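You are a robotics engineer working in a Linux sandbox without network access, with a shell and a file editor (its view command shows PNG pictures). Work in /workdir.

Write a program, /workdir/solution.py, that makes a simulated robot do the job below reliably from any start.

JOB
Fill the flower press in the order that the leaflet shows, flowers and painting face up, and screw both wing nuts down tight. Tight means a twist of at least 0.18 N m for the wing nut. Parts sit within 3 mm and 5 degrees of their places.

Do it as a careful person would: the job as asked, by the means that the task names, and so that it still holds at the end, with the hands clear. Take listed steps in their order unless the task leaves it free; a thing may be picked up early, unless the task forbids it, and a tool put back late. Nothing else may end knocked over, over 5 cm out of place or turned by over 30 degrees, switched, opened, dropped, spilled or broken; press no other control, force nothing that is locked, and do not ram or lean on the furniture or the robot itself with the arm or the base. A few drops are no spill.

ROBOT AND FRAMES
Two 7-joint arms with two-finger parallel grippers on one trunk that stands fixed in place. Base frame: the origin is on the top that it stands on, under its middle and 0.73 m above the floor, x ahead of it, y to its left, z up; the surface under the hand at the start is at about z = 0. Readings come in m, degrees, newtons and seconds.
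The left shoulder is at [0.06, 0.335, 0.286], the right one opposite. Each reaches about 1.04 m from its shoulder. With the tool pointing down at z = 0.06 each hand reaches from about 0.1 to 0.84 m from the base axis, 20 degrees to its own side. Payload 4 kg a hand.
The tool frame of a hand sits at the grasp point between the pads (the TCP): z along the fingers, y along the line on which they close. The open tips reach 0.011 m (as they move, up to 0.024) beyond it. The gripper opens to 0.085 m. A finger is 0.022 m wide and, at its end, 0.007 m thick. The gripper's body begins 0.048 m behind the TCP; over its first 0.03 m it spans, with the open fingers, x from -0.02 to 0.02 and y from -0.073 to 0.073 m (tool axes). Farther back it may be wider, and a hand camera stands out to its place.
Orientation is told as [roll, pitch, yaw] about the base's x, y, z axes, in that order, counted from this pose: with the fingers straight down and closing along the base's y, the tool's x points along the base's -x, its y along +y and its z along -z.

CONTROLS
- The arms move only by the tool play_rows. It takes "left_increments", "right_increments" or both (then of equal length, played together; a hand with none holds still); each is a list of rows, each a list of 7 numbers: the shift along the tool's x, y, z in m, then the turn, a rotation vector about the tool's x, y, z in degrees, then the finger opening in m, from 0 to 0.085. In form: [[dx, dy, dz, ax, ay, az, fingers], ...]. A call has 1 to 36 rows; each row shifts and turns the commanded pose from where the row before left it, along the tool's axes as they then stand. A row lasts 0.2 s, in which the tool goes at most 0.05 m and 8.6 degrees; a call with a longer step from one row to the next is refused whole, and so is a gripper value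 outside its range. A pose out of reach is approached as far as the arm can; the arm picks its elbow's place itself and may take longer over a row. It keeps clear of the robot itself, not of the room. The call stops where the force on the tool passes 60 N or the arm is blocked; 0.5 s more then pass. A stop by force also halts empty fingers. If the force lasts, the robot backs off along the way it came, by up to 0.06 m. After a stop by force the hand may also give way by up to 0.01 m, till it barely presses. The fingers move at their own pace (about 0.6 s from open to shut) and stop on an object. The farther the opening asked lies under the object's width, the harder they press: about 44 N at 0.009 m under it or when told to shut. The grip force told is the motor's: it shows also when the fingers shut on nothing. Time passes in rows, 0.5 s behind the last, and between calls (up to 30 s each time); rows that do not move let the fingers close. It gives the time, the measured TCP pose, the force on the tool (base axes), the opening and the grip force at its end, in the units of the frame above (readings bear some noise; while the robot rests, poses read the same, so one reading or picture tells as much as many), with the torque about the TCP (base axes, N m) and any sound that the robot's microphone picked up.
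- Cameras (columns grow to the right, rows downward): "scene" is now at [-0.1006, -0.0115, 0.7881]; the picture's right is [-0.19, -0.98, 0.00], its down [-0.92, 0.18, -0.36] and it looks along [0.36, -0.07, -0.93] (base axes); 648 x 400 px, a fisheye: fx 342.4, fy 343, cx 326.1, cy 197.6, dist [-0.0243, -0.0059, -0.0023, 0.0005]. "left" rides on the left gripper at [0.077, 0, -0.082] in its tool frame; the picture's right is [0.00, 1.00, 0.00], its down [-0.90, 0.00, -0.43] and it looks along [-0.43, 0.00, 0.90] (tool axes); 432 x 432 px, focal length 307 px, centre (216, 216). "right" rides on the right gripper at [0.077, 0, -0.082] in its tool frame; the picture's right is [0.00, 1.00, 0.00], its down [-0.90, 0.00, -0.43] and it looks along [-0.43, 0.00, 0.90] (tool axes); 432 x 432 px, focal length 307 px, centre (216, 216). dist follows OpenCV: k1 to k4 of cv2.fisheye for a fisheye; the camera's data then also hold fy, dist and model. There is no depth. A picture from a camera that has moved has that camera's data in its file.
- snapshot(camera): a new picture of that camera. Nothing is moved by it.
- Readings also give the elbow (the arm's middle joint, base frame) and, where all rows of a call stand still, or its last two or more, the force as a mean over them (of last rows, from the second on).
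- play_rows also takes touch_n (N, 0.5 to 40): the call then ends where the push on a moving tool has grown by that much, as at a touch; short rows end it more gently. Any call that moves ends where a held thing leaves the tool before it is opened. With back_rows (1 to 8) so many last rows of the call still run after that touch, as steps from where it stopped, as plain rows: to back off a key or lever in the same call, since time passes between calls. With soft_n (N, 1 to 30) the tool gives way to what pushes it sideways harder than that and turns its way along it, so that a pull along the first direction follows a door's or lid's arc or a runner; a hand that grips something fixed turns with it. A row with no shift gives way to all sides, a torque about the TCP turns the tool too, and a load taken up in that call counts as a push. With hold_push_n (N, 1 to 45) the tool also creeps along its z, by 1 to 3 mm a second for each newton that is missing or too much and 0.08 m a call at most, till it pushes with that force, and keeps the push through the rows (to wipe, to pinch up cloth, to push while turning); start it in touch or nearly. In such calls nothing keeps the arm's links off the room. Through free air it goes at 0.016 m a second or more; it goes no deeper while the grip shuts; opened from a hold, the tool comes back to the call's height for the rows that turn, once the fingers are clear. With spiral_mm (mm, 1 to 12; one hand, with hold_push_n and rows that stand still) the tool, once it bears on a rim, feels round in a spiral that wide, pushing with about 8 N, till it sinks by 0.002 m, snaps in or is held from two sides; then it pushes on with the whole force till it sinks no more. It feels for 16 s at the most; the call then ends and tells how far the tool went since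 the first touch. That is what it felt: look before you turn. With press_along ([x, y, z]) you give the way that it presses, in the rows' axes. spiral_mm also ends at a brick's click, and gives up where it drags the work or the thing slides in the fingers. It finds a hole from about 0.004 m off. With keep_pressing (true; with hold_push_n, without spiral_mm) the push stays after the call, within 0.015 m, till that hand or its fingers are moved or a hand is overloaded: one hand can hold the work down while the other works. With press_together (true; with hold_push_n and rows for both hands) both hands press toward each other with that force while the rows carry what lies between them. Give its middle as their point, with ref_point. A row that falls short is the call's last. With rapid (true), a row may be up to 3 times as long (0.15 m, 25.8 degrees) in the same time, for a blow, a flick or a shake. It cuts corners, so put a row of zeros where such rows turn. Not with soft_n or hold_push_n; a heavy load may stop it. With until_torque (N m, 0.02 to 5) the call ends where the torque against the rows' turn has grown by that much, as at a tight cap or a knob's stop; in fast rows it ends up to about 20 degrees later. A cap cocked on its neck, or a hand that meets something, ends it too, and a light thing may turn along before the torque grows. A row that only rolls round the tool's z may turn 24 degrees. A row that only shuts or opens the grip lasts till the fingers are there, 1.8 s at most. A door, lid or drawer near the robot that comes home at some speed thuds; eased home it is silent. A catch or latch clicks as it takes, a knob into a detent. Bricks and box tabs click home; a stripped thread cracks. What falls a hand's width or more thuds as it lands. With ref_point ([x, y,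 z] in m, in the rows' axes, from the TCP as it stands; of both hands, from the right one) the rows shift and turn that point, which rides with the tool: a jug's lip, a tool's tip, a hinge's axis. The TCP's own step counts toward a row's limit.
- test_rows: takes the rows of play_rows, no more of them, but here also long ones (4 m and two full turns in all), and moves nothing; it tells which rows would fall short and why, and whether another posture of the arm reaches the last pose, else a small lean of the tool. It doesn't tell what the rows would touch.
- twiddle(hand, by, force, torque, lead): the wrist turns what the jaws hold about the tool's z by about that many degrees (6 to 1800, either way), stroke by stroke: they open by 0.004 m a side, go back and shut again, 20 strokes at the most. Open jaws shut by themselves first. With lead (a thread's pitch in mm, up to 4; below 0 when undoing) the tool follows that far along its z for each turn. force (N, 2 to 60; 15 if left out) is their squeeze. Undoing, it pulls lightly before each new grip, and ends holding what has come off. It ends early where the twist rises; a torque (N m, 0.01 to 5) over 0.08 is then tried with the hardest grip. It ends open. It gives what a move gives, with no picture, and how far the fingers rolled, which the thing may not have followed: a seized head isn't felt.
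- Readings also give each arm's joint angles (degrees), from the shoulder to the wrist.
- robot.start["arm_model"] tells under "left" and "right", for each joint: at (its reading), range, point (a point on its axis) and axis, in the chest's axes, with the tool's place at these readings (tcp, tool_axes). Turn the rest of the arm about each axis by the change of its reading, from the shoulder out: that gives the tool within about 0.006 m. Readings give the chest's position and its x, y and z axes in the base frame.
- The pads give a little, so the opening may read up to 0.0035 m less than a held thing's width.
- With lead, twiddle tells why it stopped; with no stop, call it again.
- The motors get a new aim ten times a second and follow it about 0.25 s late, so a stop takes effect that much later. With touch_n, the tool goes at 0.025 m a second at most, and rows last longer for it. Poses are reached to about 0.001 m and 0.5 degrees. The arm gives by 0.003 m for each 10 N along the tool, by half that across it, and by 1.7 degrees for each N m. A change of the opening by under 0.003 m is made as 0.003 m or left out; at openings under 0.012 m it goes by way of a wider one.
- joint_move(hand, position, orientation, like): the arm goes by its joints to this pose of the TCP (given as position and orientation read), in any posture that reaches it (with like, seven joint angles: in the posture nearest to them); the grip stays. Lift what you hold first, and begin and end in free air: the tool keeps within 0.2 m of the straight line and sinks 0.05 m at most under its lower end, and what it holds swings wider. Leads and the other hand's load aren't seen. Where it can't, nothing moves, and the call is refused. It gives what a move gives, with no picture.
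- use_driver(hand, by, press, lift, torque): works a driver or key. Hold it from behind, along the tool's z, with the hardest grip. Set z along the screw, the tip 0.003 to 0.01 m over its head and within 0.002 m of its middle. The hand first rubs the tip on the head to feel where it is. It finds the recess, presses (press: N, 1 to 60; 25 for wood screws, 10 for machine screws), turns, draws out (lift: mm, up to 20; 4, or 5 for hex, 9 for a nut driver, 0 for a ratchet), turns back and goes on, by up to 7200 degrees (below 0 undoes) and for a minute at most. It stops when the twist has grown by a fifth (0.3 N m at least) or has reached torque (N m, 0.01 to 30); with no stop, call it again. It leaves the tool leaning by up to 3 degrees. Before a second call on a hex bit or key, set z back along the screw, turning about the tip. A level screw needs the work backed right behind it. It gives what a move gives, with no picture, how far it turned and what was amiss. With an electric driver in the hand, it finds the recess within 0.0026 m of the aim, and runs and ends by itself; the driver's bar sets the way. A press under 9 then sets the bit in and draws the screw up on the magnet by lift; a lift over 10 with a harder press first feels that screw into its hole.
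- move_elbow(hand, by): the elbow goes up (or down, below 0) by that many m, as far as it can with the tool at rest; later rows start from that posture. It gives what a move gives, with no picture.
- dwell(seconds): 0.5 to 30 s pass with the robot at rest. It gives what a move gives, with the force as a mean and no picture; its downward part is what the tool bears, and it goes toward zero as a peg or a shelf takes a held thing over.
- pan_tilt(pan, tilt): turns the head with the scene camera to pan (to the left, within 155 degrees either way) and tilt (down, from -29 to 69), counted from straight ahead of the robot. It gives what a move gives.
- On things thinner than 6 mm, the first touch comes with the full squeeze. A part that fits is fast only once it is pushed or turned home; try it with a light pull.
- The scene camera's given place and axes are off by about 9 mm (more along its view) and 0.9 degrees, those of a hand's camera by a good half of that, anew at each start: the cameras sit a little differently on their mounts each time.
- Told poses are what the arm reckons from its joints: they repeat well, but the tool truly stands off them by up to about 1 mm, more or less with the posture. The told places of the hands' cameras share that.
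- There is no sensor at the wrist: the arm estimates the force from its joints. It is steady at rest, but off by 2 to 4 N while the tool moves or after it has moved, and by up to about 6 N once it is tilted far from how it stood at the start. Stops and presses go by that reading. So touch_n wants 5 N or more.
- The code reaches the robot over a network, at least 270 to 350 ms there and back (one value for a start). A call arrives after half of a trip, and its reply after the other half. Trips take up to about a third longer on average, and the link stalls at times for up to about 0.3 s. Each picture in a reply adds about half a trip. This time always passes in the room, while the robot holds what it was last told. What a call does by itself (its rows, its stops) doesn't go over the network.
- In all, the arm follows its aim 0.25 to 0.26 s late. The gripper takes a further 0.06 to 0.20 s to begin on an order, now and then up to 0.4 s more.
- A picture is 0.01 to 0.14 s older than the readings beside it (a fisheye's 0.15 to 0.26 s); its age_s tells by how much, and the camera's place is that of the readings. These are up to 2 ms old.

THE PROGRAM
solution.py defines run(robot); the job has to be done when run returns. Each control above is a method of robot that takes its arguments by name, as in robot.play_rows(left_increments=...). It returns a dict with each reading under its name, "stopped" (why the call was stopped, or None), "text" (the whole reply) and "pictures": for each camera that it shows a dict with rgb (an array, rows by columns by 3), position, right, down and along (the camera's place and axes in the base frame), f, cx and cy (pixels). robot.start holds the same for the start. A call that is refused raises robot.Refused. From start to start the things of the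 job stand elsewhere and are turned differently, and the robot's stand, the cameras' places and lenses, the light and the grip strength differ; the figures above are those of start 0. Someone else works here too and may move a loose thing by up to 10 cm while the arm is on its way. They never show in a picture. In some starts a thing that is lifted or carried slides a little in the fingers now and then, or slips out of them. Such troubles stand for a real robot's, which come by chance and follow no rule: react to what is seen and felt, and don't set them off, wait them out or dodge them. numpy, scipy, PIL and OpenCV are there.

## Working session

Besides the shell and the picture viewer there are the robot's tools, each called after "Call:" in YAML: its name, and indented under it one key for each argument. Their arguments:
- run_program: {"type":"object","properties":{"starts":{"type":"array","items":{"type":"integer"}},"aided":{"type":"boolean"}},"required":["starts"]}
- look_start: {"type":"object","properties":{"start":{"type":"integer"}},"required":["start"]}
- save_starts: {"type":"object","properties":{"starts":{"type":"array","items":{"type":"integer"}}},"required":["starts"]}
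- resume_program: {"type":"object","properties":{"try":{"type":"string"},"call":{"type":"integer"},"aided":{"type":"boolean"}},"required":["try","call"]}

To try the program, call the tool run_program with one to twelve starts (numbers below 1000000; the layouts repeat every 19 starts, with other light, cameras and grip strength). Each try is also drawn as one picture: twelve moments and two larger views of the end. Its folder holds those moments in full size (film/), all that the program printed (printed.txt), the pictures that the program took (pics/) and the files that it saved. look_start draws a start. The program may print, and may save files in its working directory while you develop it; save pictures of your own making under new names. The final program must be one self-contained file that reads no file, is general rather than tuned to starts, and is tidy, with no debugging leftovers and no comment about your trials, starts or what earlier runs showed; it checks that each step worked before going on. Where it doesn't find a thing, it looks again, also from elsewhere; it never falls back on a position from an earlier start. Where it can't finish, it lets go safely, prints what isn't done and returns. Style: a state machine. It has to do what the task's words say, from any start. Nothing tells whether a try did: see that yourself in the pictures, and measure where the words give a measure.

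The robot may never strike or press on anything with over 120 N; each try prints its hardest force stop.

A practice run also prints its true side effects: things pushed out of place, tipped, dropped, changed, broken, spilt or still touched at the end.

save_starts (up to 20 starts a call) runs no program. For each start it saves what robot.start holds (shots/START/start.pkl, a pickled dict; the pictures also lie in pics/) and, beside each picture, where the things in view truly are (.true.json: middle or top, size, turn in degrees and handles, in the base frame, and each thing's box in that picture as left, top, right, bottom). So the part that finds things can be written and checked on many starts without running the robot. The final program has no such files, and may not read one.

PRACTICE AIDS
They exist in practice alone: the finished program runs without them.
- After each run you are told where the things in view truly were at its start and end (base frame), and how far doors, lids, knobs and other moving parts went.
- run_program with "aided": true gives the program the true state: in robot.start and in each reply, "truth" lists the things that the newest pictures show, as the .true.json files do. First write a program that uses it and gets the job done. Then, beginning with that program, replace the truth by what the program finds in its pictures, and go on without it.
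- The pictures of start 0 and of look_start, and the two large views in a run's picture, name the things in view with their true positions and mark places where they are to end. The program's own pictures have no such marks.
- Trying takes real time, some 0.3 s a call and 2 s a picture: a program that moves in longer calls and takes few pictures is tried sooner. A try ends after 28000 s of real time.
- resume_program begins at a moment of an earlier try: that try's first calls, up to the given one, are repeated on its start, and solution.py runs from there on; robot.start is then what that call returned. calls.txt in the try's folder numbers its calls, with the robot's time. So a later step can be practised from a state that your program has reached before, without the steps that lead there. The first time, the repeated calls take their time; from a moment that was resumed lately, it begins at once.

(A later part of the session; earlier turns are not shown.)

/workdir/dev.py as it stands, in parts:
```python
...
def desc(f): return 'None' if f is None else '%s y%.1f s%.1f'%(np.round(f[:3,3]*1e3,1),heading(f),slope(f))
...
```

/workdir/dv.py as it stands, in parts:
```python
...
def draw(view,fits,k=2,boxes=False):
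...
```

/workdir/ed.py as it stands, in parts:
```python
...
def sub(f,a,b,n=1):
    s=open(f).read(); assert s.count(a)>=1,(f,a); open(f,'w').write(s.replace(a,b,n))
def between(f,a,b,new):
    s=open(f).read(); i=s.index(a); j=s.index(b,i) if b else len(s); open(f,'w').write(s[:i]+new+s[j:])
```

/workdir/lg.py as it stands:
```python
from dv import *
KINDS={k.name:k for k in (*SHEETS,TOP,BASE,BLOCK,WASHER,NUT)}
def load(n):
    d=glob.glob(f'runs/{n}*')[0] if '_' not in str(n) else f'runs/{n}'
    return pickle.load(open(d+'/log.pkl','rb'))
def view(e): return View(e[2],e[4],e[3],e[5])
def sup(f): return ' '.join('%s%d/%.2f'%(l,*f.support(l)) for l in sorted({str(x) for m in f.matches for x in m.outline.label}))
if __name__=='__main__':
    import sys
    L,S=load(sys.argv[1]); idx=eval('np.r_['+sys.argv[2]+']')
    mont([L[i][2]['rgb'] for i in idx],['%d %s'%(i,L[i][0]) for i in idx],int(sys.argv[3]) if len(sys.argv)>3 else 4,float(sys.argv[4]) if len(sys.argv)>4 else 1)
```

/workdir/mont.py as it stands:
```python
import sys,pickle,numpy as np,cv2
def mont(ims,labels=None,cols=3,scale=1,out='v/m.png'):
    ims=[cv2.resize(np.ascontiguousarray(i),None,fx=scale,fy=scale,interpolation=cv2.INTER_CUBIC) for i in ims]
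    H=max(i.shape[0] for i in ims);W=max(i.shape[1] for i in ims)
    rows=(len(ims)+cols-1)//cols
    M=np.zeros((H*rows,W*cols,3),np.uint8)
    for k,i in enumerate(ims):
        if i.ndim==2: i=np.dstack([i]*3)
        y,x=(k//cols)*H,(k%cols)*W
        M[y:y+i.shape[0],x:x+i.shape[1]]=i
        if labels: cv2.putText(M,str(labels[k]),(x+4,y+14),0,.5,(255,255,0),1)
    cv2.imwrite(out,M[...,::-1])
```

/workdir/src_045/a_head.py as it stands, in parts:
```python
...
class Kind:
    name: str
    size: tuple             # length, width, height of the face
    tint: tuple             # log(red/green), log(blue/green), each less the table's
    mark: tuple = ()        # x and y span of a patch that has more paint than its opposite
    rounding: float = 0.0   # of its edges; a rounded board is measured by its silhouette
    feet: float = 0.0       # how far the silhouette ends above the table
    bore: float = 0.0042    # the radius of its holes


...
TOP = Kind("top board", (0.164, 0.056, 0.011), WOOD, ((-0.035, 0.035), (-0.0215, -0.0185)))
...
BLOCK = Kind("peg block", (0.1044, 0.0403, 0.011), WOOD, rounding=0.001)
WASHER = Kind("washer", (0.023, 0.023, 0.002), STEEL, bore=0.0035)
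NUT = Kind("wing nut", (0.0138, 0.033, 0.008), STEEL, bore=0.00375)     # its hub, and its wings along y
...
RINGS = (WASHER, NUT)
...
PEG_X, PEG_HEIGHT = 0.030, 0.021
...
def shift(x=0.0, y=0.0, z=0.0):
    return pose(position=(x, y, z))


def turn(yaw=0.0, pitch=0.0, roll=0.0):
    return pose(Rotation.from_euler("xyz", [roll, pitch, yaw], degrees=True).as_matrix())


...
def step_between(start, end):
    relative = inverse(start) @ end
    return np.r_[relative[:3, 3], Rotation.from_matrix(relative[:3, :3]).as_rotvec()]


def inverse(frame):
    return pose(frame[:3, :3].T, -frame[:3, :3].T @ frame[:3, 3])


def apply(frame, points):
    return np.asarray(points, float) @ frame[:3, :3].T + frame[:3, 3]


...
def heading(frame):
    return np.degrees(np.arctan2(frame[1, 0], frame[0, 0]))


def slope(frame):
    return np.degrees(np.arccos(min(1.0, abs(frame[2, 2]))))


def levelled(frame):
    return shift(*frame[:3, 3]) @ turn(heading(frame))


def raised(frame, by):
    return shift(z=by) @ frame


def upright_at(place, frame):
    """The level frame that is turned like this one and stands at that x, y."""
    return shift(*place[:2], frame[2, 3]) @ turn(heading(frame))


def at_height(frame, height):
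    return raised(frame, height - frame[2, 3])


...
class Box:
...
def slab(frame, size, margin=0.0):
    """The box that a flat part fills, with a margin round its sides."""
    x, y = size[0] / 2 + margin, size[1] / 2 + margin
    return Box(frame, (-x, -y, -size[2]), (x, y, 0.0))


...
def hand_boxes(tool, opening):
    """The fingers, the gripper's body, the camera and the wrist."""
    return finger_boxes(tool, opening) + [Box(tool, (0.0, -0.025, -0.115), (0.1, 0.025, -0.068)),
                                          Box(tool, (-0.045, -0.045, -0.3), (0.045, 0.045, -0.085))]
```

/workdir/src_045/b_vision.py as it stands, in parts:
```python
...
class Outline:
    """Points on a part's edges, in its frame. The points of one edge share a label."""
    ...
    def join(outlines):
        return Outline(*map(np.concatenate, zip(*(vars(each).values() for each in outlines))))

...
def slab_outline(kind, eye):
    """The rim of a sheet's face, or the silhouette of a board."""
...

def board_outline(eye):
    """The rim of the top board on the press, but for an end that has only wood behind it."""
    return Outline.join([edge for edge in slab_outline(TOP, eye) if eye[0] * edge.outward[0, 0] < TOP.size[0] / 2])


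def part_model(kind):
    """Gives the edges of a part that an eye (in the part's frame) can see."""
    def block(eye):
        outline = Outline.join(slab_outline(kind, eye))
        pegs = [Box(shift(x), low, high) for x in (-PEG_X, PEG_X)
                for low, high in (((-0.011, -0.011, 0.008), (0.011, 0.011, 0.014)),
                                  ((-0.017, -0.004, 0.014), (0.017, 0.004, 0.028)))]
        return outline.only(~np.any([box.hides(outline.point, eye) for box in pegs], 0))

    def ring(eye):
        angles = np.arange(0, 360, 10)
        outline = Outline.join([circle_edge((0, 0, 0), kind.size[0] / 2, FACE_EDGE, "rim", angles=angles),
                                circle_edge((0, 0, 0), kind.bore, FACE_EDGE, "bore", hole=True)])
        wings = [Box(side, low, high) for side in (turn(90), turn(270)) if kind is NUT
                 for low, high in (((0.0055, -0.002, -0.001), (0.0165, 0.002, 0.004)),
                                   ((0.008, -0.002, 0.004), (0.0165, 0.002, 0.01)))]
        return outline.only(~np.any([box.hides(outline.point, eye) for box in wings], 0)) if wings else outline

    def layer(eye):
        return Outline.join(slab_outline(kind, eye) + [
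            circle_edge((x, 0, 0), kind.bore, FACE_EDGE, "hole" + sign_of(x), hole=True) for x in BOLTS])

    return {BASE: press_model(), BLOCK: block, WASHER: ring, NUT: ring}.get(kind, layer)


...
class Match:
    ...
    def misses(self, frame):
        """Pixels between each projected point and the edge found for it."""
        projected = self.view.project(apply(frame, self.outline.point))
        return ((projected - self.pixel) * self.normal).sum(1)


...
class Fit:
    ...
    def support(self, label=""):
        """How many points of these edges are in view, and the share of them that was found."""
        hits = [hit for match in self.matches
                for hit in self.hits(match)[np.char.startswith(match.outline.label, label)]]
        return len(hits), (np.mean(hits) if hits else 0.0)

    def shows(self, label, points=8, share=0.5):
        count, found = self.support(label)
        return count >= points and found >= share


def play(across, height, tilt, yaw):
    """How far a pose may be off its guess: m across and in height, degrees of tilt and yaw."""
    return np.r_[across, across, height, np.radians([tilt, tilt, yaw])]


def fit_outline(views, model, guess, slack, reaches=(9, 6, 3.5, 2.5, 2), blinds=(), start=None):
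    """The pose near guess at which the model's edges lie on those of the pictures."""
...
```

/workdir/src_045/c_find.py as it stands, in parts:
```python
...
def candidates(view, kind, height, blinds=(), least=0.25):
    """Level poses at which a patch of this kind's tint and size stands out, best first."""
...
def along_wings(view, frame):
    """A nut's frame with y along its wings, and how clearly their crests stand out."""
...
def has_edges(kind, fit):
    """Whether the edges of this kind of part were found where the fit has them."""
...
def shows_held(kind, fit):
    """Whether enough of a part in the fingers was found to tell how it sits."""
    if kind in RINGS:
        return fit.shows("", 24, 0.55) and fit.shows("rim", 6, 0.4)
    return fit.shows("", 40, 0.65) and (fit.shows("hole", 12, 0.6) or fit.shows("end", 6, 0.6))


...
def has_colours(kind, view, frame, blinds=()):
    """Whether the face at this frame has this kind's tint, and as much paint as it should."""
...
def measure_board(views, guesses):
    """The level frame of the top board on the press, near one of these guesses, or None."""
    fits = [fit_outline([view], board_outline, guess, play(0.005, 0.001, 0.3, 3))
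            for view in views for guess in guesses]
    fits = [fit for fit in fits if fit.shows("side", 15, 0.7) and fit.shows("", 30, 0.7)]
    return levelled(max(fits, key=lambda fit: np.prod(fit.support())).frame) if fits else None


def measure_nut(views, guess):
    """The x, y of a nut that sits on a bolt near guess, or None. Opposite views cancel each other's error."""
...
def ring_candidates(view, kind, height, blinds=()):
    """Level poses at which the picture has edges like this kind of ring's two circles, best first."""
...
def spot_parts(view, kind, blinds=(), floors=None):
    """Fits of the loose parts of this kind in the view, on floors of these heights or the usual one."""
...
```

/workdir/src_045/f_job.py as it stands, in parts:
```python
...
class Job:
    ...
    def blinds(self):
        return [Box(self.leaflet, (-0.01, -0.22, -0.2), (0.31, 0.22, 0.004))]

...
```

View /workdir/v/m52.png

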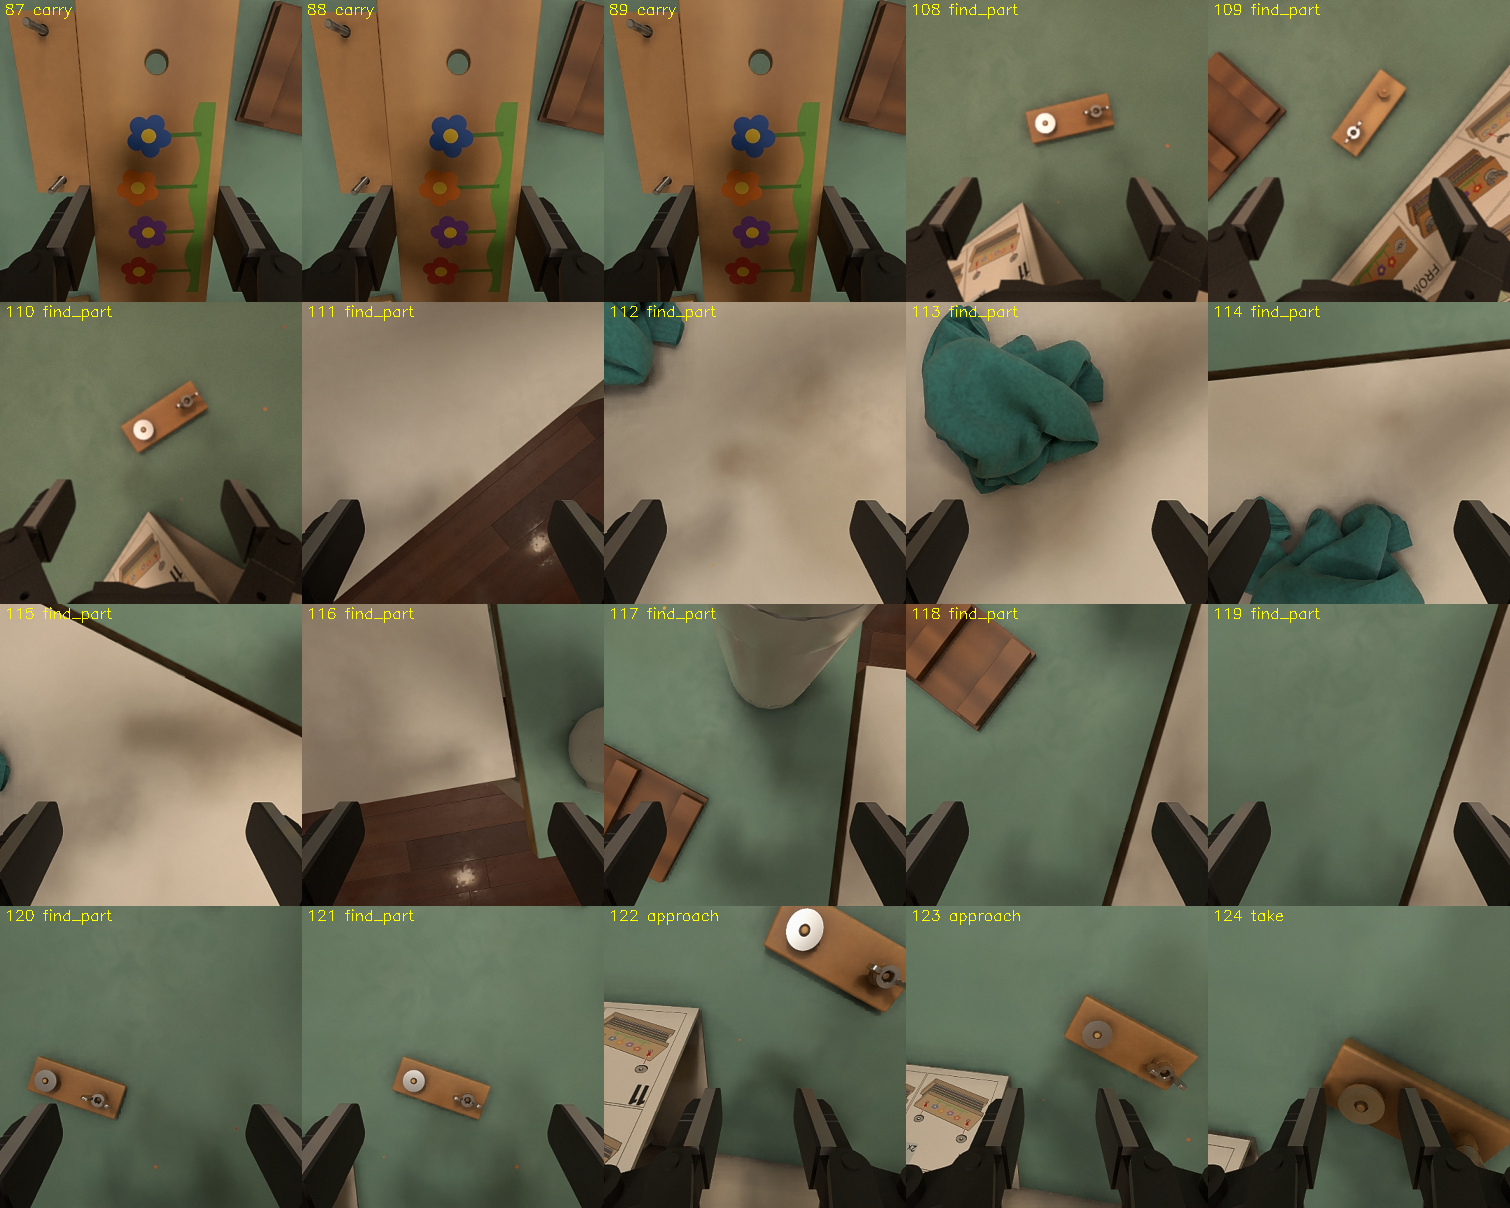

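```bash
cd /workdir; cat dv.py | head -60; cat > t50.py <<'E'
from lg import *
L,S=load('045_start52')
for i in (108,110,120,121):
    e=L[i]; v=view(e); bl=[Box(e[6]['leaflet'], (-0.01, -0.22, -0.2), (0.31, 0.22, 0.004))]
    print(i,e[1])
    for g in candidates(v,BLOCK,BLOCK.size[2],bl):
        for slack in (play(0.01, 0.004, 0.3, 5), play(0.015, 0.015, 10, 6)):
            f=fit_outline([v],part_model(BLOCK),g,slack,(9, 6, 3.5, 2.5, 2),bl); print(' block',np.round(f.frame[:3,3]*1e3,1),heading(f.frame),sup(f),has_edges(BLOCK,f),has_colours(BLOCK,v,f.frame,bl))
    for b in spot_parts(v,BLOCK,bl):
        for x in (-PEG_X,PEG_X):
            g=at_height(levelled(b.frame@shift(x)),PEG_HEIGHT+WASHER.size[2])
            for slack in (play(0.003, 0.0004, 0.3, 0.3), play(0.003, 0.006, 10, 0.3)):
                f=fit_outline([v],part_model(WASHER),g,slack,(5,3,2,2),bl); print('  w',np.round(g[:3,3]*1e3,1),np.round(f.frame[:3,3]*1e3,1),round(slope(f.frame),1),sup(f))
e=L[87]; v=view(e); hold=e[6]['grip'][1]
guess=v.tool@inverse(hold)
for slack,r in ((play(0.004, 0.003, 5, 2), (7, 4, 2.5, 2)), (play(0.015, 0.01, 15, 4), (30, 20, 12, 7, 4, 2.5, 2))):
    f=fit_outline([v],part_model(TOP),guess,slack,r); print(step_between(guess,f.frame).round(4),sup(f),f.support())
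E
python t50.py
```

```text
import numpy as np,cv2,pickle,glob
exec(''.join(open(f).read() for f in sorted(glob.glob('/workdir/src/[a-z]_*.py'))))
from mont import mont
np.set_printoptions(precision=3,suppress=True,linewidth=200)
def draw(view,fits,k=2,boxes=False):
    im=cv2.resize(view.image,None,fx=k,fy=k,interpolation=cv2.INTER_CUBIC).clip(0,255).astype(np.uint8)
    if boxes:
        for b in view.blinds[1:]:
            c=b.corners(); 
            cv2.polylines(im,[cv2.convexHull(((view.project(c)+.5)*k).clip(-3000,3000).astype(np.int32))],True,(0,255,255),1)
    for f in fits:
        for m in f.matches:
            if m.view is not view: continue
            for p,h in zip(view.project(apply(f.frame,m.outline.point)),f.hits(m)):
                u,v=((p+.5)*k).astype(int); im[max(v-1,0):v+1,max(u-1,0):u+1]=(0,255,0) if h else (255,0,0)
    return im
def desc(f): return '%s yaw %.1f slope %.1f sup %.2f'%(np.round(f.frame[:3,3]*1e3,1),heading(f.frame),slope(f.frame),f.support()[1])
108 right
 block [504.4  46.7  14.3] 63.94369229707776 end+8/0.00 end-11/1.00 side+33/1.00 side-33/1.00 False True
 block [503.7  47.3  13.9] 64.11579396305093 end+7/0.29 end-11/1.00 side+33/1.00 side-33/1.00 False True
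 block [532.7  33.4  11. ] 151.68571143773394 end+8/0.75 end-8/0.00 side+33/0.06 side-33/0.00 False False
 block [532.9  34.2  11. ] 152.6812827293086 end+11/1.00 end-8/0.00 side+33/0.12 side-33/0.00 False False
110 right
 block [504.2  46.7  15.1] 63.95365064521274 end+8/0.00 end-11/1.00 side+33/1.00 side-33/1.00 False True
 block [503.6  47.2  15. ] 64.07066238715421 end+7/0.29 end-11/1.00 side+33/1.00 side-33/1.00 False True
120 left
 block [505.   46.4   9.9] 64.25397960733348 end+11/1.00 end-6/1.00 side+33/1.00 side-25/1.00 True True
 block [505.5  46.5   9.7] 63.862658857751285 end+11/1.00 end-7/1.00 side+33/1.00 side-24/1.00 True True
  w [492.   19.4  23. ] [491.5  19.9  23. ] 0.0 bore24/1.00 rim36/1.00
  w [492.   19.4  23. ] [491.5  20.1  23.3] 0.8 bore24/1.00 rim36/1.00
  w [518.   73.5  23. ] [518.4  72.5  23. ] 0.0 bore24/0.92 rim36/0.47
  w [518.   73.5  23. ] [518.2  72.8  23.6] 6.8 bore24/0.79 rim36/0.50
121 left
 block [504.5  47.   10.8] 64.13187786962256 end+8/1.00 end-8/1.00 side+33/1.00 side-33/1.00 True True
 block [504.5  46.9  10.7] 64.26016292312526 end+8/1.00 end-8/1.00 side+33/1.00 side-33/1.00 True True
  w [491.4  20.   23. ] [491.2  20.2  23. ] 0.0 bore24/1.00 rim36/1.00
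  w [491.4  20.   23. ] [491.1  20.4  24. ] 0.5 bore24/1.00 rim36/1.00
  w [517.5  74.   23. ] [518.3  74.5  23. ] 0.0 bore24/0.88 rim36/0.58
  w [517.5  74.   23. ] [518.3  74.5  23.3] 4.9 bore24/0.83 rim36/0.56
[ 0.    -0.     0.001  0.004 -0.002 -0.002] hole+24/0.54 side+36/1.00 side-35/1.00 (95, np.float64(0.8842105263157894))
[ 0.    -0.     0.001  0.002 -0.002 -0.002] hole+24/0.54 side+36/1.00 side-35/1.00 (95, np.float64(0.8842105263157894))
```

View /workdir/v/m57.png

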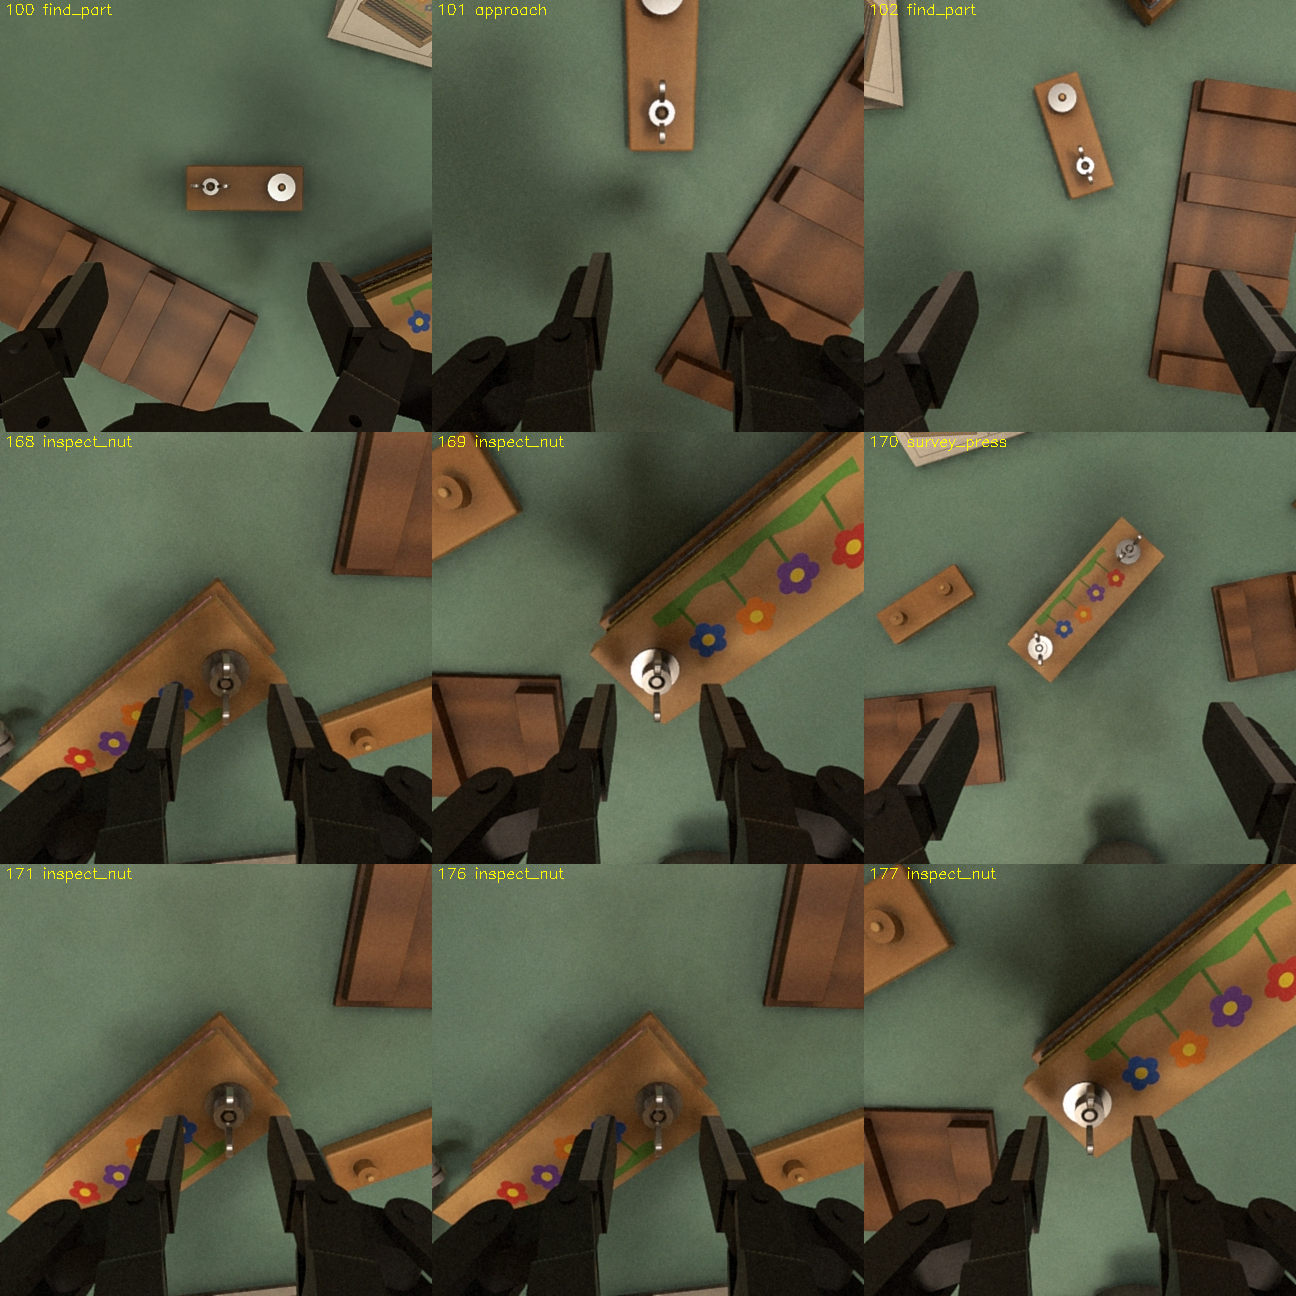

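View /workdir/v/m.png

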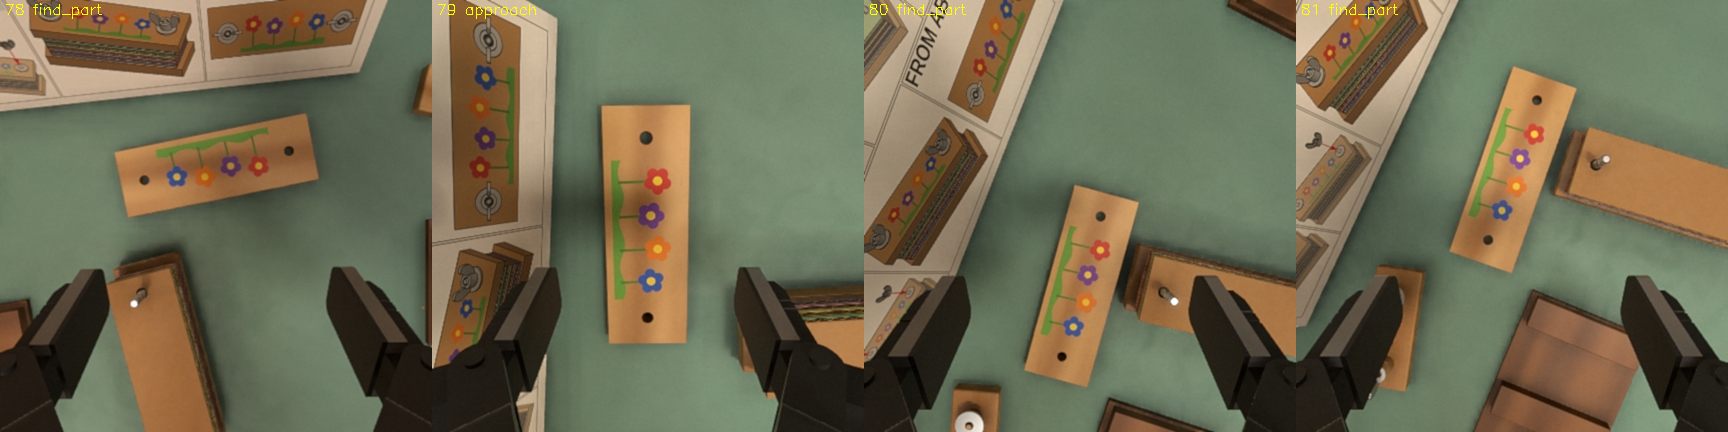

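```bash
cd /workdir; cat > t51.py <<'E'
from lg import *
L,S=load('045_start57')
ims=[]
for i in (166,167,168,169,176,177):
    e=L[i]; v=view(e); s=e[6]
    oth=s['arms'][e[1]=='left'][5]; v.blinds+=hand_boxes(oth,0)
    g=raised(s['press'],s['stack'])
    f=fit_outline([v],board_outline,g,play(0.005,0.001,0.3,3)); print(i,desc(f),sup(f)); ims.append(draw(v,[f],1))
L,S=load('045_start52'); e=L[87]; v=view(e); f=fit_outline([v],part_model(TOP),v.tool@inverse(e[6]['grip'][1]),play(0.004, 0.003, 5, 2), (7, 4, 2.5, 2)); ims.append(draw(v,[f],6)[320:752,1140:1572])
e=L[108]; v=view(e); g=candidates(v,BLOCK,BLOCK.size[2])[0]; f=fit_outline([v],part_model(BLOCK),g,play(0.01, 0.004, 0.3, 5)); ims.append(draw(v,[f],3)[300:732,500:932])
mont(ims,[str(i) for i in range(len(ims))],4,1)
E
python t51.py; ls -d runs/04[2-5]* runs/03[0-9]* | tr '\n' ' '
```

```text
166 [318.6 -44.5  55.7] yaw 124.2 slope 0.1 sup 0.53 side+33/0.52 side-20/0.55
167 [321.7 -45.   56.5] yaw 122.6 slope 0.2 sup 0.55 end+15/1.00 side+30/0.00 side-43/0.77
168 [318.9 -44.5  55.2] yaw 124.1 slope 0.0 sup 0.49 side+32/0.47 side-19/0.53
169 [320.4 -46.   55.9] yaw 121.3 slope 0.1 sup 0.55 end+16/0.81 side+30/0.63 side-43/0.40
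176 [319.1 -44.7  55.6] yaw 123.8 slope 0.1 sup 0.51 side+32/0.50 side-19/0.53
177 [321.  -44.7  54.6] yaw 122.2 slope 0.1 sup 0.68 end+15/0.93 side+30/0.30 side-43/0.86
runs/030_start1 runs/030_start10 runs/030_start3 runs/031_start1 runs/031_start16 runs/031_start4 runs/031_start6 runs/032_start1 runs/032_start10 runs/032_start6 runs/033_start1 runs/033_start10 runs/033_start6 runs/034_start6 runs/035_start6 runs/036_start6 runs/037_start6 runs/038_start6 runs/039_start6 runs/042_start1 runs/042_start10 runs/042_start16 runs/042_start2 runs/043_start39 runs/043_start41 runs/043_start42 runs/043_start43 runs/043_start45 runs/043_start52 runs/043_start54 runs/043_start56 runs/044_start1 runs/045_start42 runs/045_start52 runs/045_start57 runs/045_start58 runs/045_start60 runs/045_start65 runs/045_start67 runs/045_start73 
```

View /workdir/v/m.png

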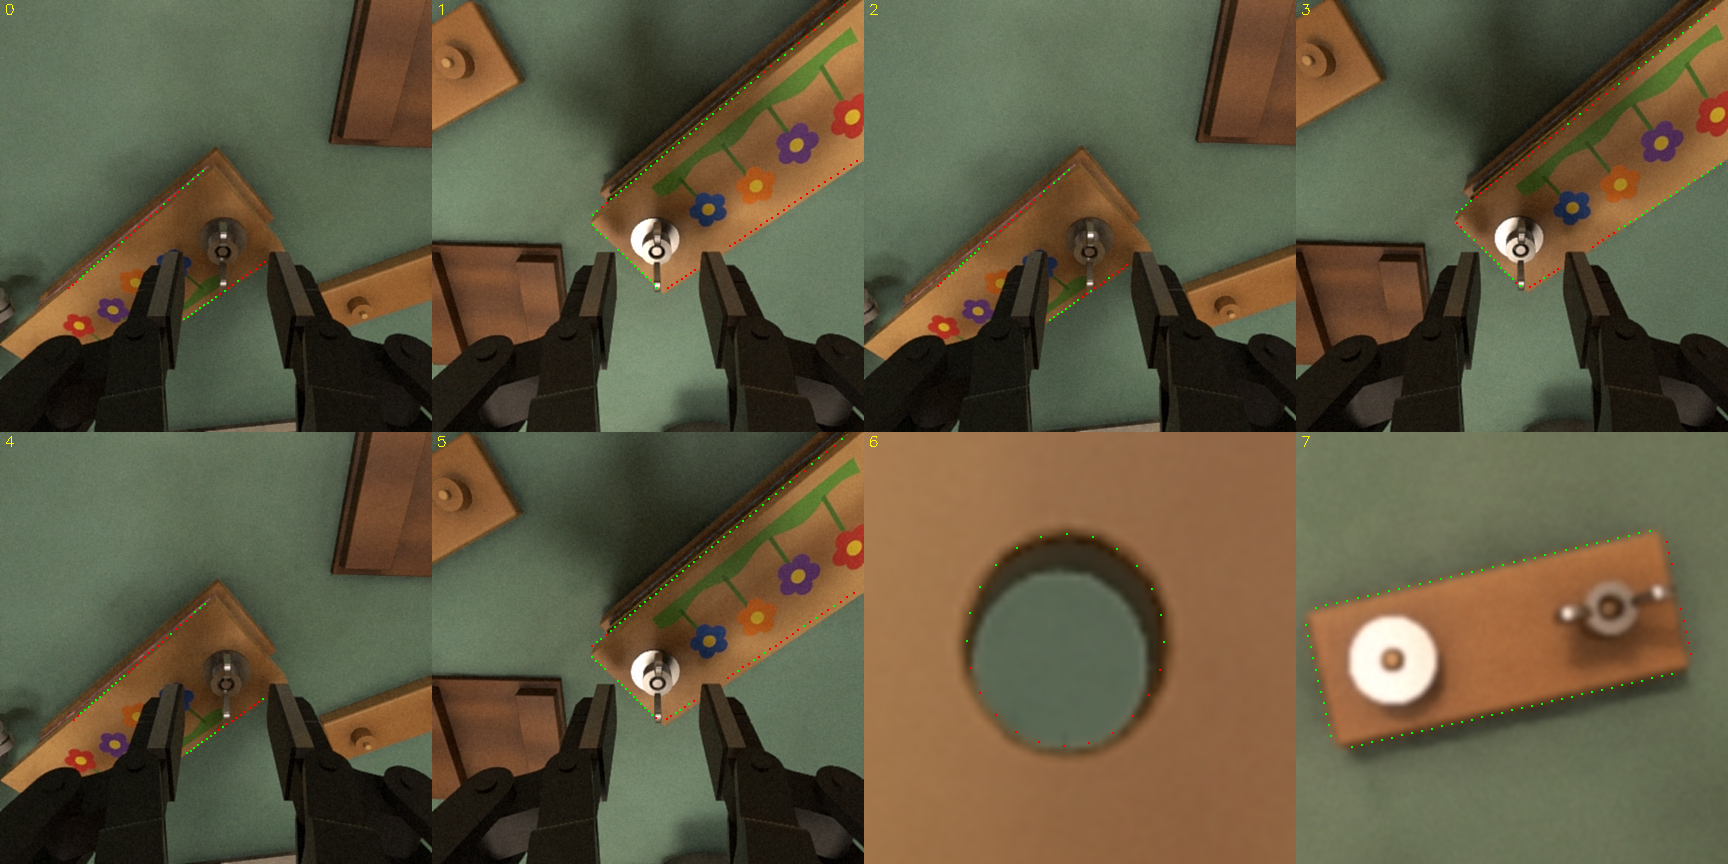

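```bash
cd /workdir; nproc; cat > t52.py <<'E'
from lg import *
from multiprocessing import Pool
import sys
def sil(eye):
    half=np.array([*TOP.size[:2],0])/2
    return Outline.join([edge for edge in slab_outline(TOP, eye) if eye@edge.outward[0] < half@abs(edge.outward[0])])
def job(run):
    L,S=load(run); out=[]; i=0
    while i<len(L)-1:
        e=L[i]
        if e[0] in('inspect_nut','carry_ring') and L[i+1][0]==e[0] and 'extra' in e[6]:
            s=e[6]; vs=[view(e),view(L[i+1])]
            try:
              if e[0]=='inspect_nut':
                oth=s['arms'][e[1]=='left'][5]
                for v in vs: v.blinds+=hand_boxes(oth,0)
                ob=s['extra']['on_bolt']; bolt=ob[0,3]
                nut=measure_nut(vs,s['press']@ob)
                foot=s['press']@shift(bolt) if nut is None else upright_at(nut,s['press'])
                gs=[foot@turn(y)@shift(-bolt,0,s['stack']) for y in range(16,-44,-4)]
              else:
                kind=KINDS[s['steps'][0]]; nut=None; bolt=s['grip'][2][0,3]
                for v in vs: v.blinds.append(slab(v.tool@inverse(s['grip'][1]),kind.size,0.002))
                gs=[raised(s['press'],s['stack'])]
            except Exception as x: i+=2; continue
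            old=measure_board(vs,gs)
            fits=[fit_outline(vs,sil,g,play(0.005,0.001,0.3,3)) for g in gs]
            f=max(fits,key=lambda f:np.prod(f.support()))
            d=None if old is None else step_between(old,f.frame)
            dn=None if nut is None else (apply(inverse(levelled(f.frame)),[*nut,0])[:2]-[bolt,0])*1e3
            out.append((run,i,e[0],d,dn,f.support(),f.support('side'),f.support('end'),sup(f),f.frame[2,3]-0.055))
            i+=2
        else: i+=1
    return out
runs=[r[5:] for r in sorted(glob.glob('runs/04[235]_*'))]
R=sum(Pool(4).map(job,runs),[]); pickle.dump(R,open('t52.pkl','wb'))
E
time python t52.py; cat > t53.py <<'E'
import pickle,numpy as np
np.set_printoptions(precision=2,suppress=True,linewidth=200)
R=pickle.load(open('t52.pkl','rb')); print(len(R), 'old none',sum(r[3] is None for r in R))
for st in ('inspect_nut','carry_ring'):
    Q=[r for r in R if r[2]==st]
    print(st,len(Q),'support pct',np.percentile([r[5][1] for r in Q],[0,1,5,25,50]),'n',np.percentile([r[5][0] for r in Q],[0,1,5,50]),'side',np.percentile([r[6][1] for r in Q],[0,1,5,25,50]))
    D=np.array([r[3] for r in Q if r[3] is not None]); D=np.c_[D[:,:3]*1e3,np.degrees(D[:,5])]; print(np.percentile(abs(D),[50,90,99,100],axis=0))
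print('nut off',np.percentile(abs(np.array([r[4] for r in R if r[4] is not None])),[50,90,99,100],axis=0))
for r in R:
    if r[3] is None or r[5][1]<0.7 or abs(r[3][5])>0.02 or abs(r[3][:2]).max()>0.003: print(r[0],r[1],r[2],None if r[3] is None else np.r_[r[3][:3]*1e3,np.degrees(r[3][5])],r[4],r[8],round(r[9]*1e3,1))
E
python t53.py | head -80
```

```text
2
517 old none 6
inspect_nut 456 support pct [0.42 0.72 0.9  0.96 0.97] n [54. 56. 59. 70.] side [0.34 0.7  0.92 0.96 0.99]
[[0.19 0.19 0.34 0.07]
 [0.92 1.75 1.11 0.2 ]
 [2.27 2.91 4.22 0.38]
 [2.44 4.64 5.19 0.63]]
carry_ring 61 support pct [0.97 0.97 0.99 1.   1.  ] n [ 50.  50.  51. 106.] side [0.96 0.97 0.99 1.   1.  ]
[[0.08 0.06 0.14 0.04]
 [0.27 0.34 0.65 0.08]
 [0.35 0.52 0.9  0.12]
 [0.4  0.55 0.95 0.12]]
nut off [[0.93 0.84]
 [1.47 1.45]
 [1.91 1.59]
 [2.44 4.  ]]
042_start16 140 inspect_nut None None end-10/0.90 side+9/0.44 side-52/0.33 0.1
045_start57 168 inspect_nut None [ 1.23 -1.37] end+15/0.93 side+30/1.00 side-18/0.89 -0.1
045_start57 171 inspect_nut None [ 1.16 -1.34] end+15/0.80 side+29/1.00 side-20/0.95 0.1
045_start57 176 inspect_nut None [ 1.3  -1.38] end+16/1.00 side+29/1.00 side-19/0.95 0.3
045_start57 181 inspect_nut None [ 1.06 -1.41] end+15/1.00 side+29/1.00 side-19/0.89 0.0
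045_start57 192 inspect_nut None [ 1.35 -1.32] end+15/0.87 side+28/1.00 side-18/1.00 -0.1
045_start60 126 inspect_nut [ 0.67 -3.02  2.15 -0.24] [1.37 0.8 ] end-16/1.00 side+14/0.93 side-31/1.00 -0.9
045_start67 114 inspect_nut [-2.   -4.64 -5.19  0.08] [-0.84 -0.17] end-17/0.88 side+15/0.87 side-30/1.00 -1.2
045_start67 120 inspect_nut [-1.89 -4.28 -5.12  0.05] [-0.45 -0.32] end-17/0.94 side+15/0.87 side-31/1.00 -1.0
real	4m56.399s
user	9m16.326s
sys	0m2.512s
```

```bash
cd /workdir; cat > t54.py <<'E'
from lg import *
from multiprocessing import Pool
def sil(eye):
    half=np.array([*TOP.size[:2],0])/2
    return Outline.join([edge for edge in slab_outline(TOP, eye) if eye@edge.outward[0] < half@abs(edge.outward[0])])
def job(run):
    L,S=load(run); out=[]; holes=[]
    for i,e in enumerate(L):
        s=e[6]
        if e[0] in('set_nut','slide_press','plan_slide','survey_press') and 'top board' in s['layers']:
            v=view(e); g=raised(s['press'],s['stack']); old=measure_board([v],[g])
            f=fit_outline([v],sil,g,play(0.005,0.001,0.3,3))
            d=None if old is None else step_between(old,f.frame)
            out.append('%s %d %s %s %s'%(run,i,e[0],None if d is None else np.round(np.r_[d[:3]*1e3,np.degrees(d[5])],1),sup(f)))
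        if e[0] in('carry','line_up') and s['steps'][0] not in('washer','wing nut'):
            v=view(e); k=KINDS[s['steps'][0]]
            f=fit_outline([v],part_model(k),v.tool@inverse(s['grip'][1]),play(0.004, 0.003, 5, 2), (7, 4, 2.5, 2))
            m=f.matches[0]
            for lab in('hole+','hole-'):
                c=(m.outline.label==lab)&m.found
                if c.sum()>=20:
                    p=apply(f.frame,m.outline.point[c]); dist=np.linalg.norm(p.mean(0)-v.eye)
                    holes.append((k.name,run,dist,np.mean(m.misses(f.frame)[c])*dist/307*1e3,f.support(lab)[1]))
    return out,holes
runs=[r[5:] for r in sorted(glob.glob('runs/04[35]_*'))]
R=Pool(2).map(job,runs)
O=sum((r[0] for r in R),[]); H=sum((r[1] for r in R),[])
for o in O: print(o)
for k in KINDS:
    h=np.array([x[2:] for x in H if x[0]==k and x[2]<0.16])
    if len(h): print(k,len(h),'miss mm',np.percentile(h[:,1],[5,50,95]),'sup',np.percentile(h[:,2],[0,5,25,50]))
E
python t54.py | cut -c1-140
```

```text
043_start39 111 set_nut None side-15/1.00
043_start39 149 set_nut [-0.  -0.   0.1  0. ] end+11/0.82 side+27/1.00
043_start41 112 set_nut None side+19/1.00
043_start41 151 set_nut [-0.1 -1.   1.  -0. ] end+5/1.00 side+11/1.00
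043_start43 114 set_nut None side+14/1.00
043_start43 153 set_nut [ 0.  0.  0. -0.] end+12/1.00 side+32/1.00 side-31/1.00
043_start45 107 set_nut [ 0.5 -0.5  0.9 -0.1] end-11/0.91 side+29/1.00
043_start45 144 set_nut None side-14/1.00
043_start54 110 set_nut None side+8/1.00 side-19/1.00
043_start54 151 set_nut [ 0.  0.  0. -0.] end+11/0.73 side+31/1.00 side-30/1.00
043_start56 105 set_nut [-0.   0.2  0.3 -0. ] side-14/0.93
043_start56 143 set_nut [ 0.  0.  0. -0.] end+11/0.64 side+31/0.97 side-30/1.00
045_start42 87 plan_slide [ 0.  -0.1 -0.1 -0.1] end+17/1.00 end-17/1.00 side-53/1.00
045_start42 88 plan_slide [0. 0. 0. 0.] end-17/1.00 side+53/1.00 side-53/1.00
045_start42 89 slide_press [0. 0. 0. 0.] end+17/1.00 end-17/1.00 side+53/1.00 side-53/1.00
045_start42 90 slide_press [0. 0. 0. 0.] end+17/1.00 end-17/1.00 side+53/1.00 side-53/1.00
045_start42 115 set_nut None side+3/1.00 side-3/1.00
045_start42 154 set_nut [-0. -0. -0.  0.] side+11/1.00 side-24/1.00
045_start42 185 plan_slide [0. 0. 0. 0.] end+17/1.00 end-17/1.00 side+53/1.00 side-53/1.00
045_start42 186 plan_slide [ 0.  -0.1  0.2  0. ] end+17/1.00 end-17/1.00 side+53/1.00
045_start42 187 slide_press [ 0.  0.  0. -0.] end+17/0.82 end-17/1.00 side+53/1.00 side-53/1.00
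045_start42 188 slide_press [0. 0. 0. 0.] end+17/0.88 end-17/1.00 side+53/1.00 side-53/1.00
045_start57 88 plan_slide [0. 0. 0. 0.] end-17/1.00 side+53/1.00 side-53/1.00
045_start57 89 plan_slide [-0.  -0.1  0.2 -0.1] end+17/1.00 end-17/1.00 side+53/1.00
045_start57 90 slide_press [0. 0. 0. 0.] end+17/1.00 end-17/1.00 side+53/1.00 side-53/1.00
045_start57 91 slide_press [ 0.  0.  0. -0.] end+17/1.00 end-17/1.00 side+53/1.00 side-53/1.00
045_start57 116 set_nut [ 0.2 -0.4  0.7 -0.1] end-9/0.89 side+25/1.00
045_start57 153 set_nut [0.  0.3 0.7 0.4] side-14/1.00
045_start57 170 survey_press [0. 0. 0. 0.] end+17/1.00 end-17/0.88 side+53/1.00 side-53/1.00
045_start57 173 survey_press [0. 0. 0. 0.] end+17/1.00 end-17/0.94 side+53/1.00 side-53/1.00
045_start57 178 survey_press [0. 0. 0. 0.] end+17/1.00 end-17/0.88 side+53/1.00 side-53/1.00
045_start57 183 survey_press [ 0.  0.  0. -0.] end+17/1.00 end-17/0.94 side+53/1.00 side-53/1.00
045_start57 194 survey_press [ 0.  0.  0. -0.] end+17/1.00 end-17/0.88 side+53/1.00 side-53/1.00
045_start57 199 plan_slide [-0.   0.1 -0.1 -0. ] end+17/1.00 end-17/0.94 side+53/1.00
045_start57 200 plan_slide [-0. -0. -0.  0.] end+17/1.00 end-17/0.88 side-53/1.00
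045_start57 201 slide_press [ 0.  0.  0. -0.] end+17/1.00 end-17/0.94 side+53/1.00 side-53/1.00
045_start57 202 slide_press [0. 0. 0. 0.] end+17/1.00 end-17/0.88 side+53/1.00 side-53/1.00
045_start58 75 plan_slide [-0. -0.  0. -0.] end+17/1.00 end-17/1.00 side+53/1.00
045_start58 76 plan_slide [-0.  -0.2  0.2 -0. ] end+17/1.00 end-17/1.00 side+53/1.00
045_start58 77 slide_press [ 0.  0.  0. -0.] end+17/1.00 end-17/1.00 side+53/1.00 side-53/1.00
045_start58 78 slide_press [ 0.  0.  0. -0.] end+17/1.00 end-17/1.00 side+53/1.00 side-53/1.00
045_start58 103 set_nut None side+3/1.00 side-4/1.00
045_start58 143 set_nut None side+4/1.00 side-3/1.00
045_start58 176 plan_slide [0. 0. 0. 0.] end+17/0.94 side+53/1.00 side-53/1.00
045_start58 177 plan_slide [ 0.  -0.2  0.3 -0. ] end+17/1.00 end-17/1.00 side+53/1.00
045_start58 178 slide_press [ 0.  0.  0. -0.] end+17/1.00 end-17/1.00 side+53/1.00 side-53/1.00
045_start58 179 slide_press [ 0.  0.  0. -0.] end+17/0.88 end-17/1.00 side+53/1.00 side-53/1.00
045_start60 83 plan_slide [ 0.   0.2  0.3 -0. ] end+17/1.00 end-17/1.00 side-53/1.00
045_start60 84 plan_slide [0. 0. 0. 0.] end-3/1.00 side+48/1.00 side-53/1.00
045_start60 85 slide_press [0. 0. 0. 0.] end+17/1.00 end-17/1.00 side+53/1.00 side-53/1.00
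045_start60 86 slide_press [0. 0. 0. 0.] end+17/1.00 end-17/1.00 side+53/1.00 side-53/1.00
045_start60 111 set_nut None side+3/1.00 side-3/1.00
045_start60 151 set_nut None side+4/1.00 side-3/1.00
045_start60 184 plan_slide [0. 0. 0. 0.] end+17/0.71 end-17/1.00 side+53/1.00 side-53/1.00
045_start60 185 plan_slide [ 0.  -0.2  0.2 -0.1] end+17/1.00 end-17/1.00 side+53/1.00
045_start60 186 slide_press [ 0.  0.  0. -0.] end+17/0.88 end-17/1.00 side+53/1.00 side-53/0.98
045_start60 187 slide_press [0. 0. 0. 0.] end+17/0.88 end-17/1.00 side+53/1.00 side-53/0.98
045_start67 86 plan_slide [0.1 0.3 0.4 0. ] end+17/1.00 end-16/1.00 side-53/1.00
045_start67 87 plan_slide [0. 0. 0. 0.] end-7/1.00 side+53/1.00 side-50/1.00
045_start67 88 slide_press [ 0.  0.  0. -0.] end+17/1.00 end-17/1.00 side+53/1.00 side-53/1.00
045_start67 89 slide_press [ 0.  0.  0. -0.] end+17/1.00 end-17/1.00 side+53/1.00 side-53/1.00
045_start67 113 set_nut None side+3/1.00 side-3/1.00
045_start67 154 set_nut None side+4/1.00 side-3/1.00
045_start67 187 plan_slide [0. 0. 0. 0.] end+17/0.94 end-17/1.00 side+53/1.00 side-53/1.00
045_start67 188 plan_slide [ 0.  -0.1  0.1 -0. ] end+17/1.00 end-17/1.00 side+53/1.00
045_start67 189 slide_press [ 0.  0.  0. -0.] end+17/0.82 end-17/1.00 side+53/1.00 side-53/0.98
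045_start67 190 slide_press [ 0.  0.  0. -0.] end+17/0.82 end-17/1.00 side+53/1.00 side-53/1.00
045_start73 80 plan_slide [0. 0. 0. 0.] end+17/1.00 end-17/1.00 side+53/1.00 side-53/1.00
045_start73 81 plan_slide [-0.  -0.2  0.2 -0. ] end+17/1.00 end-17/1.00 side+53/1.00
045_start73 82 slide_press [0. 0. 0. 0.] end+17/1.00 end-17/1.00 side+53/1.00 side-53/1.00
045_start73 83 slide_press [0. 0. 0. 0.] end+17/1.00 end-17/1.00 side+53/1.00 side-53/1.00
045_start73 110 set_nut None side+3/1.00 side-2/1.00
045_start73 149 set_nut None side+17/1.00
045_start73 182 plan_slide [ 0.  0.  0. -0.] end+17/0.94 end-17/1.00 side+53/1.00 side-53/1.00
045_start73 183 plan_slide [ 0.  -0.2  0.4 -0. ] end+17/0.88 end-17/1.00 side+53/1.00
045_start73 184 slide_press [0. 0. 0. 0.] end+17/0.94 end-17/1.00 side+53/1.00 side-53/1.00
045_start73 185 slide_press [ 0.  0.  0. -0.] end+17/0.94 end-17/1.00 side+53/1.00 side-53/1.00
daisy blotter 41 miss mm [-0.236  0.154  0.225] sup [0.083 0.208 0.5   0.625]
fern blotter 56 miss mm [-0.129  0.098  0.178] sup [0.125 0.167 0.656 0.896]
pansy blotter 59 miss mm [-0.094  0.059  0.162] sup [0.333 0.537 0.896 1.   ]
poppy blotter 43 miss mm [-0.049  0.118  0.228] sup [0.375 0.417 0.625 0.875]
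corrugated pad 201 miss mm [0.032 0.144 0.263] sup [0.5   0.583 0.708 0.875]
top board 54 miss mm [0.058 0.134 0.264] sup [0.5   0.542 0.729 0.958]
```

```bash
cd /workdir; ls runs/045_start52; cat > e1.py <<'E'
from ed import *
sub(A,'bore: float = 0.0042 ','bore: float = 0.0043 ')
sub(C,'(fit.shows("hole", 12, 0.6) or','(fit.shows("hole", 12, 0.45) or')
between(B,'def board_outline(eye):','def part_model','''def board_outline(eye):
    """The rim of the top board on the press, but for the edges that have the stack behind them."""
    return Outline.join([edge for edge in slab_outline(TOP, eye) if (eye - edge.point[0]) @ edge.outward[0] < 0])


''')
sub(C,'''    fits = [fit_outline([view], board_outline, guess, play(0.005, 0.001, 0.3, 3))
            for view in views for guess in guesses]
    fits = [fit for fit in fits if fit.shows("side", 15, 0.7) and fit.shows("", 30, 0.7)]''','''    fits = [fit_outline(views, board_outline, guess, play(0.005, 0.001, 0.3, 3)) for guess in guesses]
    fits = [fit for fit in fits if fit.shows("side", 14, 0.7) and fit.shows("", 14, 0.7)]''')
E
python e1.py; cat ed.py; grep -n -A4 "def board_outline" src/b_vision.py
cat > t55.py <<'E'
from lg import *
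from multiprocessing import Pool
def job(run):
    L,S=load(run); out=[]
    for i,e in enumerate(L):
        s=e[6]
        if e[0] in('find_part','approach') and s['steps'] and s['steps'][0] in('washer','wing nut'):
            if run=='045_start52' and i>121: continue
            v=view(e); bl=[Box(s['leaflet'], (-0.01, -0.22, -0.2), (0.31, 0.22, 0.004))]
            for k in RINGS:
                gs=[('c',g) for g in ring_candidates(v,k,PEG_HEIGHT+k.size[2],bl)]
                gs+=[('b',at_height(levelled(b.frame@shift(x)),PEG_HEIGHT+k.size[2])) for b in spot_parts(v,BLOCK,bl) for x in(-PEG_X,PEG_X)]
                for src,g in gs:
                    for j,sl in enumerate((play(0.003, 0.0004, 0.3, 0.3), play(0.003, 0.006, 10, 0.3))):
                        f=fit_outline([v],part_model(k),g,sl,(5,3,2,2),bl)
                        cl=along_wings(v,f.frame)[1] if k is NUT else 0
                        out.append((run,i,e[0],k.name,src,j,f.frame,f.support('rim'),f.support('bore'),cl,s['press']))
    return out
runs=[r[5:] for r in sorted(glob.glob('runs/04[235]_*'))]
R=sum(Pool(2).map(job,runs),[]); pickle.dump(R,open('t55.pkl','wb')); print(len(R))
E
time python t55.py
```

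```text
calls.txt
film
film.png
log.pkl
notes.txt
pics
printed.txt
replies.txt
solution.py
A,B,CA,C,CL,D,P,J=['/workdir/src/'+n+'.py' for n in 'a_head b_vision c_calib c_find c_leaflet d_arm e_plan f_job'.split()]
def sub(f,a,b,n=1):
    s=open(f).read(); assert s.count(a)>=1,(f,a); open(f,'w').write(s.replace(a,b,n))
def between(f,a,b,new):
    s=open(f).read(); i=s.index(a); j=s.index(b,i) if b else len(s); open(f,'w').write(s[:i]+new+s[j:])
179:def board_outline(eye):
180-    """The rim of the top board on the press, but for the edges that have the stack behind them."""
181-    return Outline.join([edge for edge in slab_outline(TOP, eye) if (eye - edge.point[0]) @ edge.outward[0] < 0])
182-
183-
1536
real	2m14.101s
user	4m11.648s
sys	0m8.653s
```

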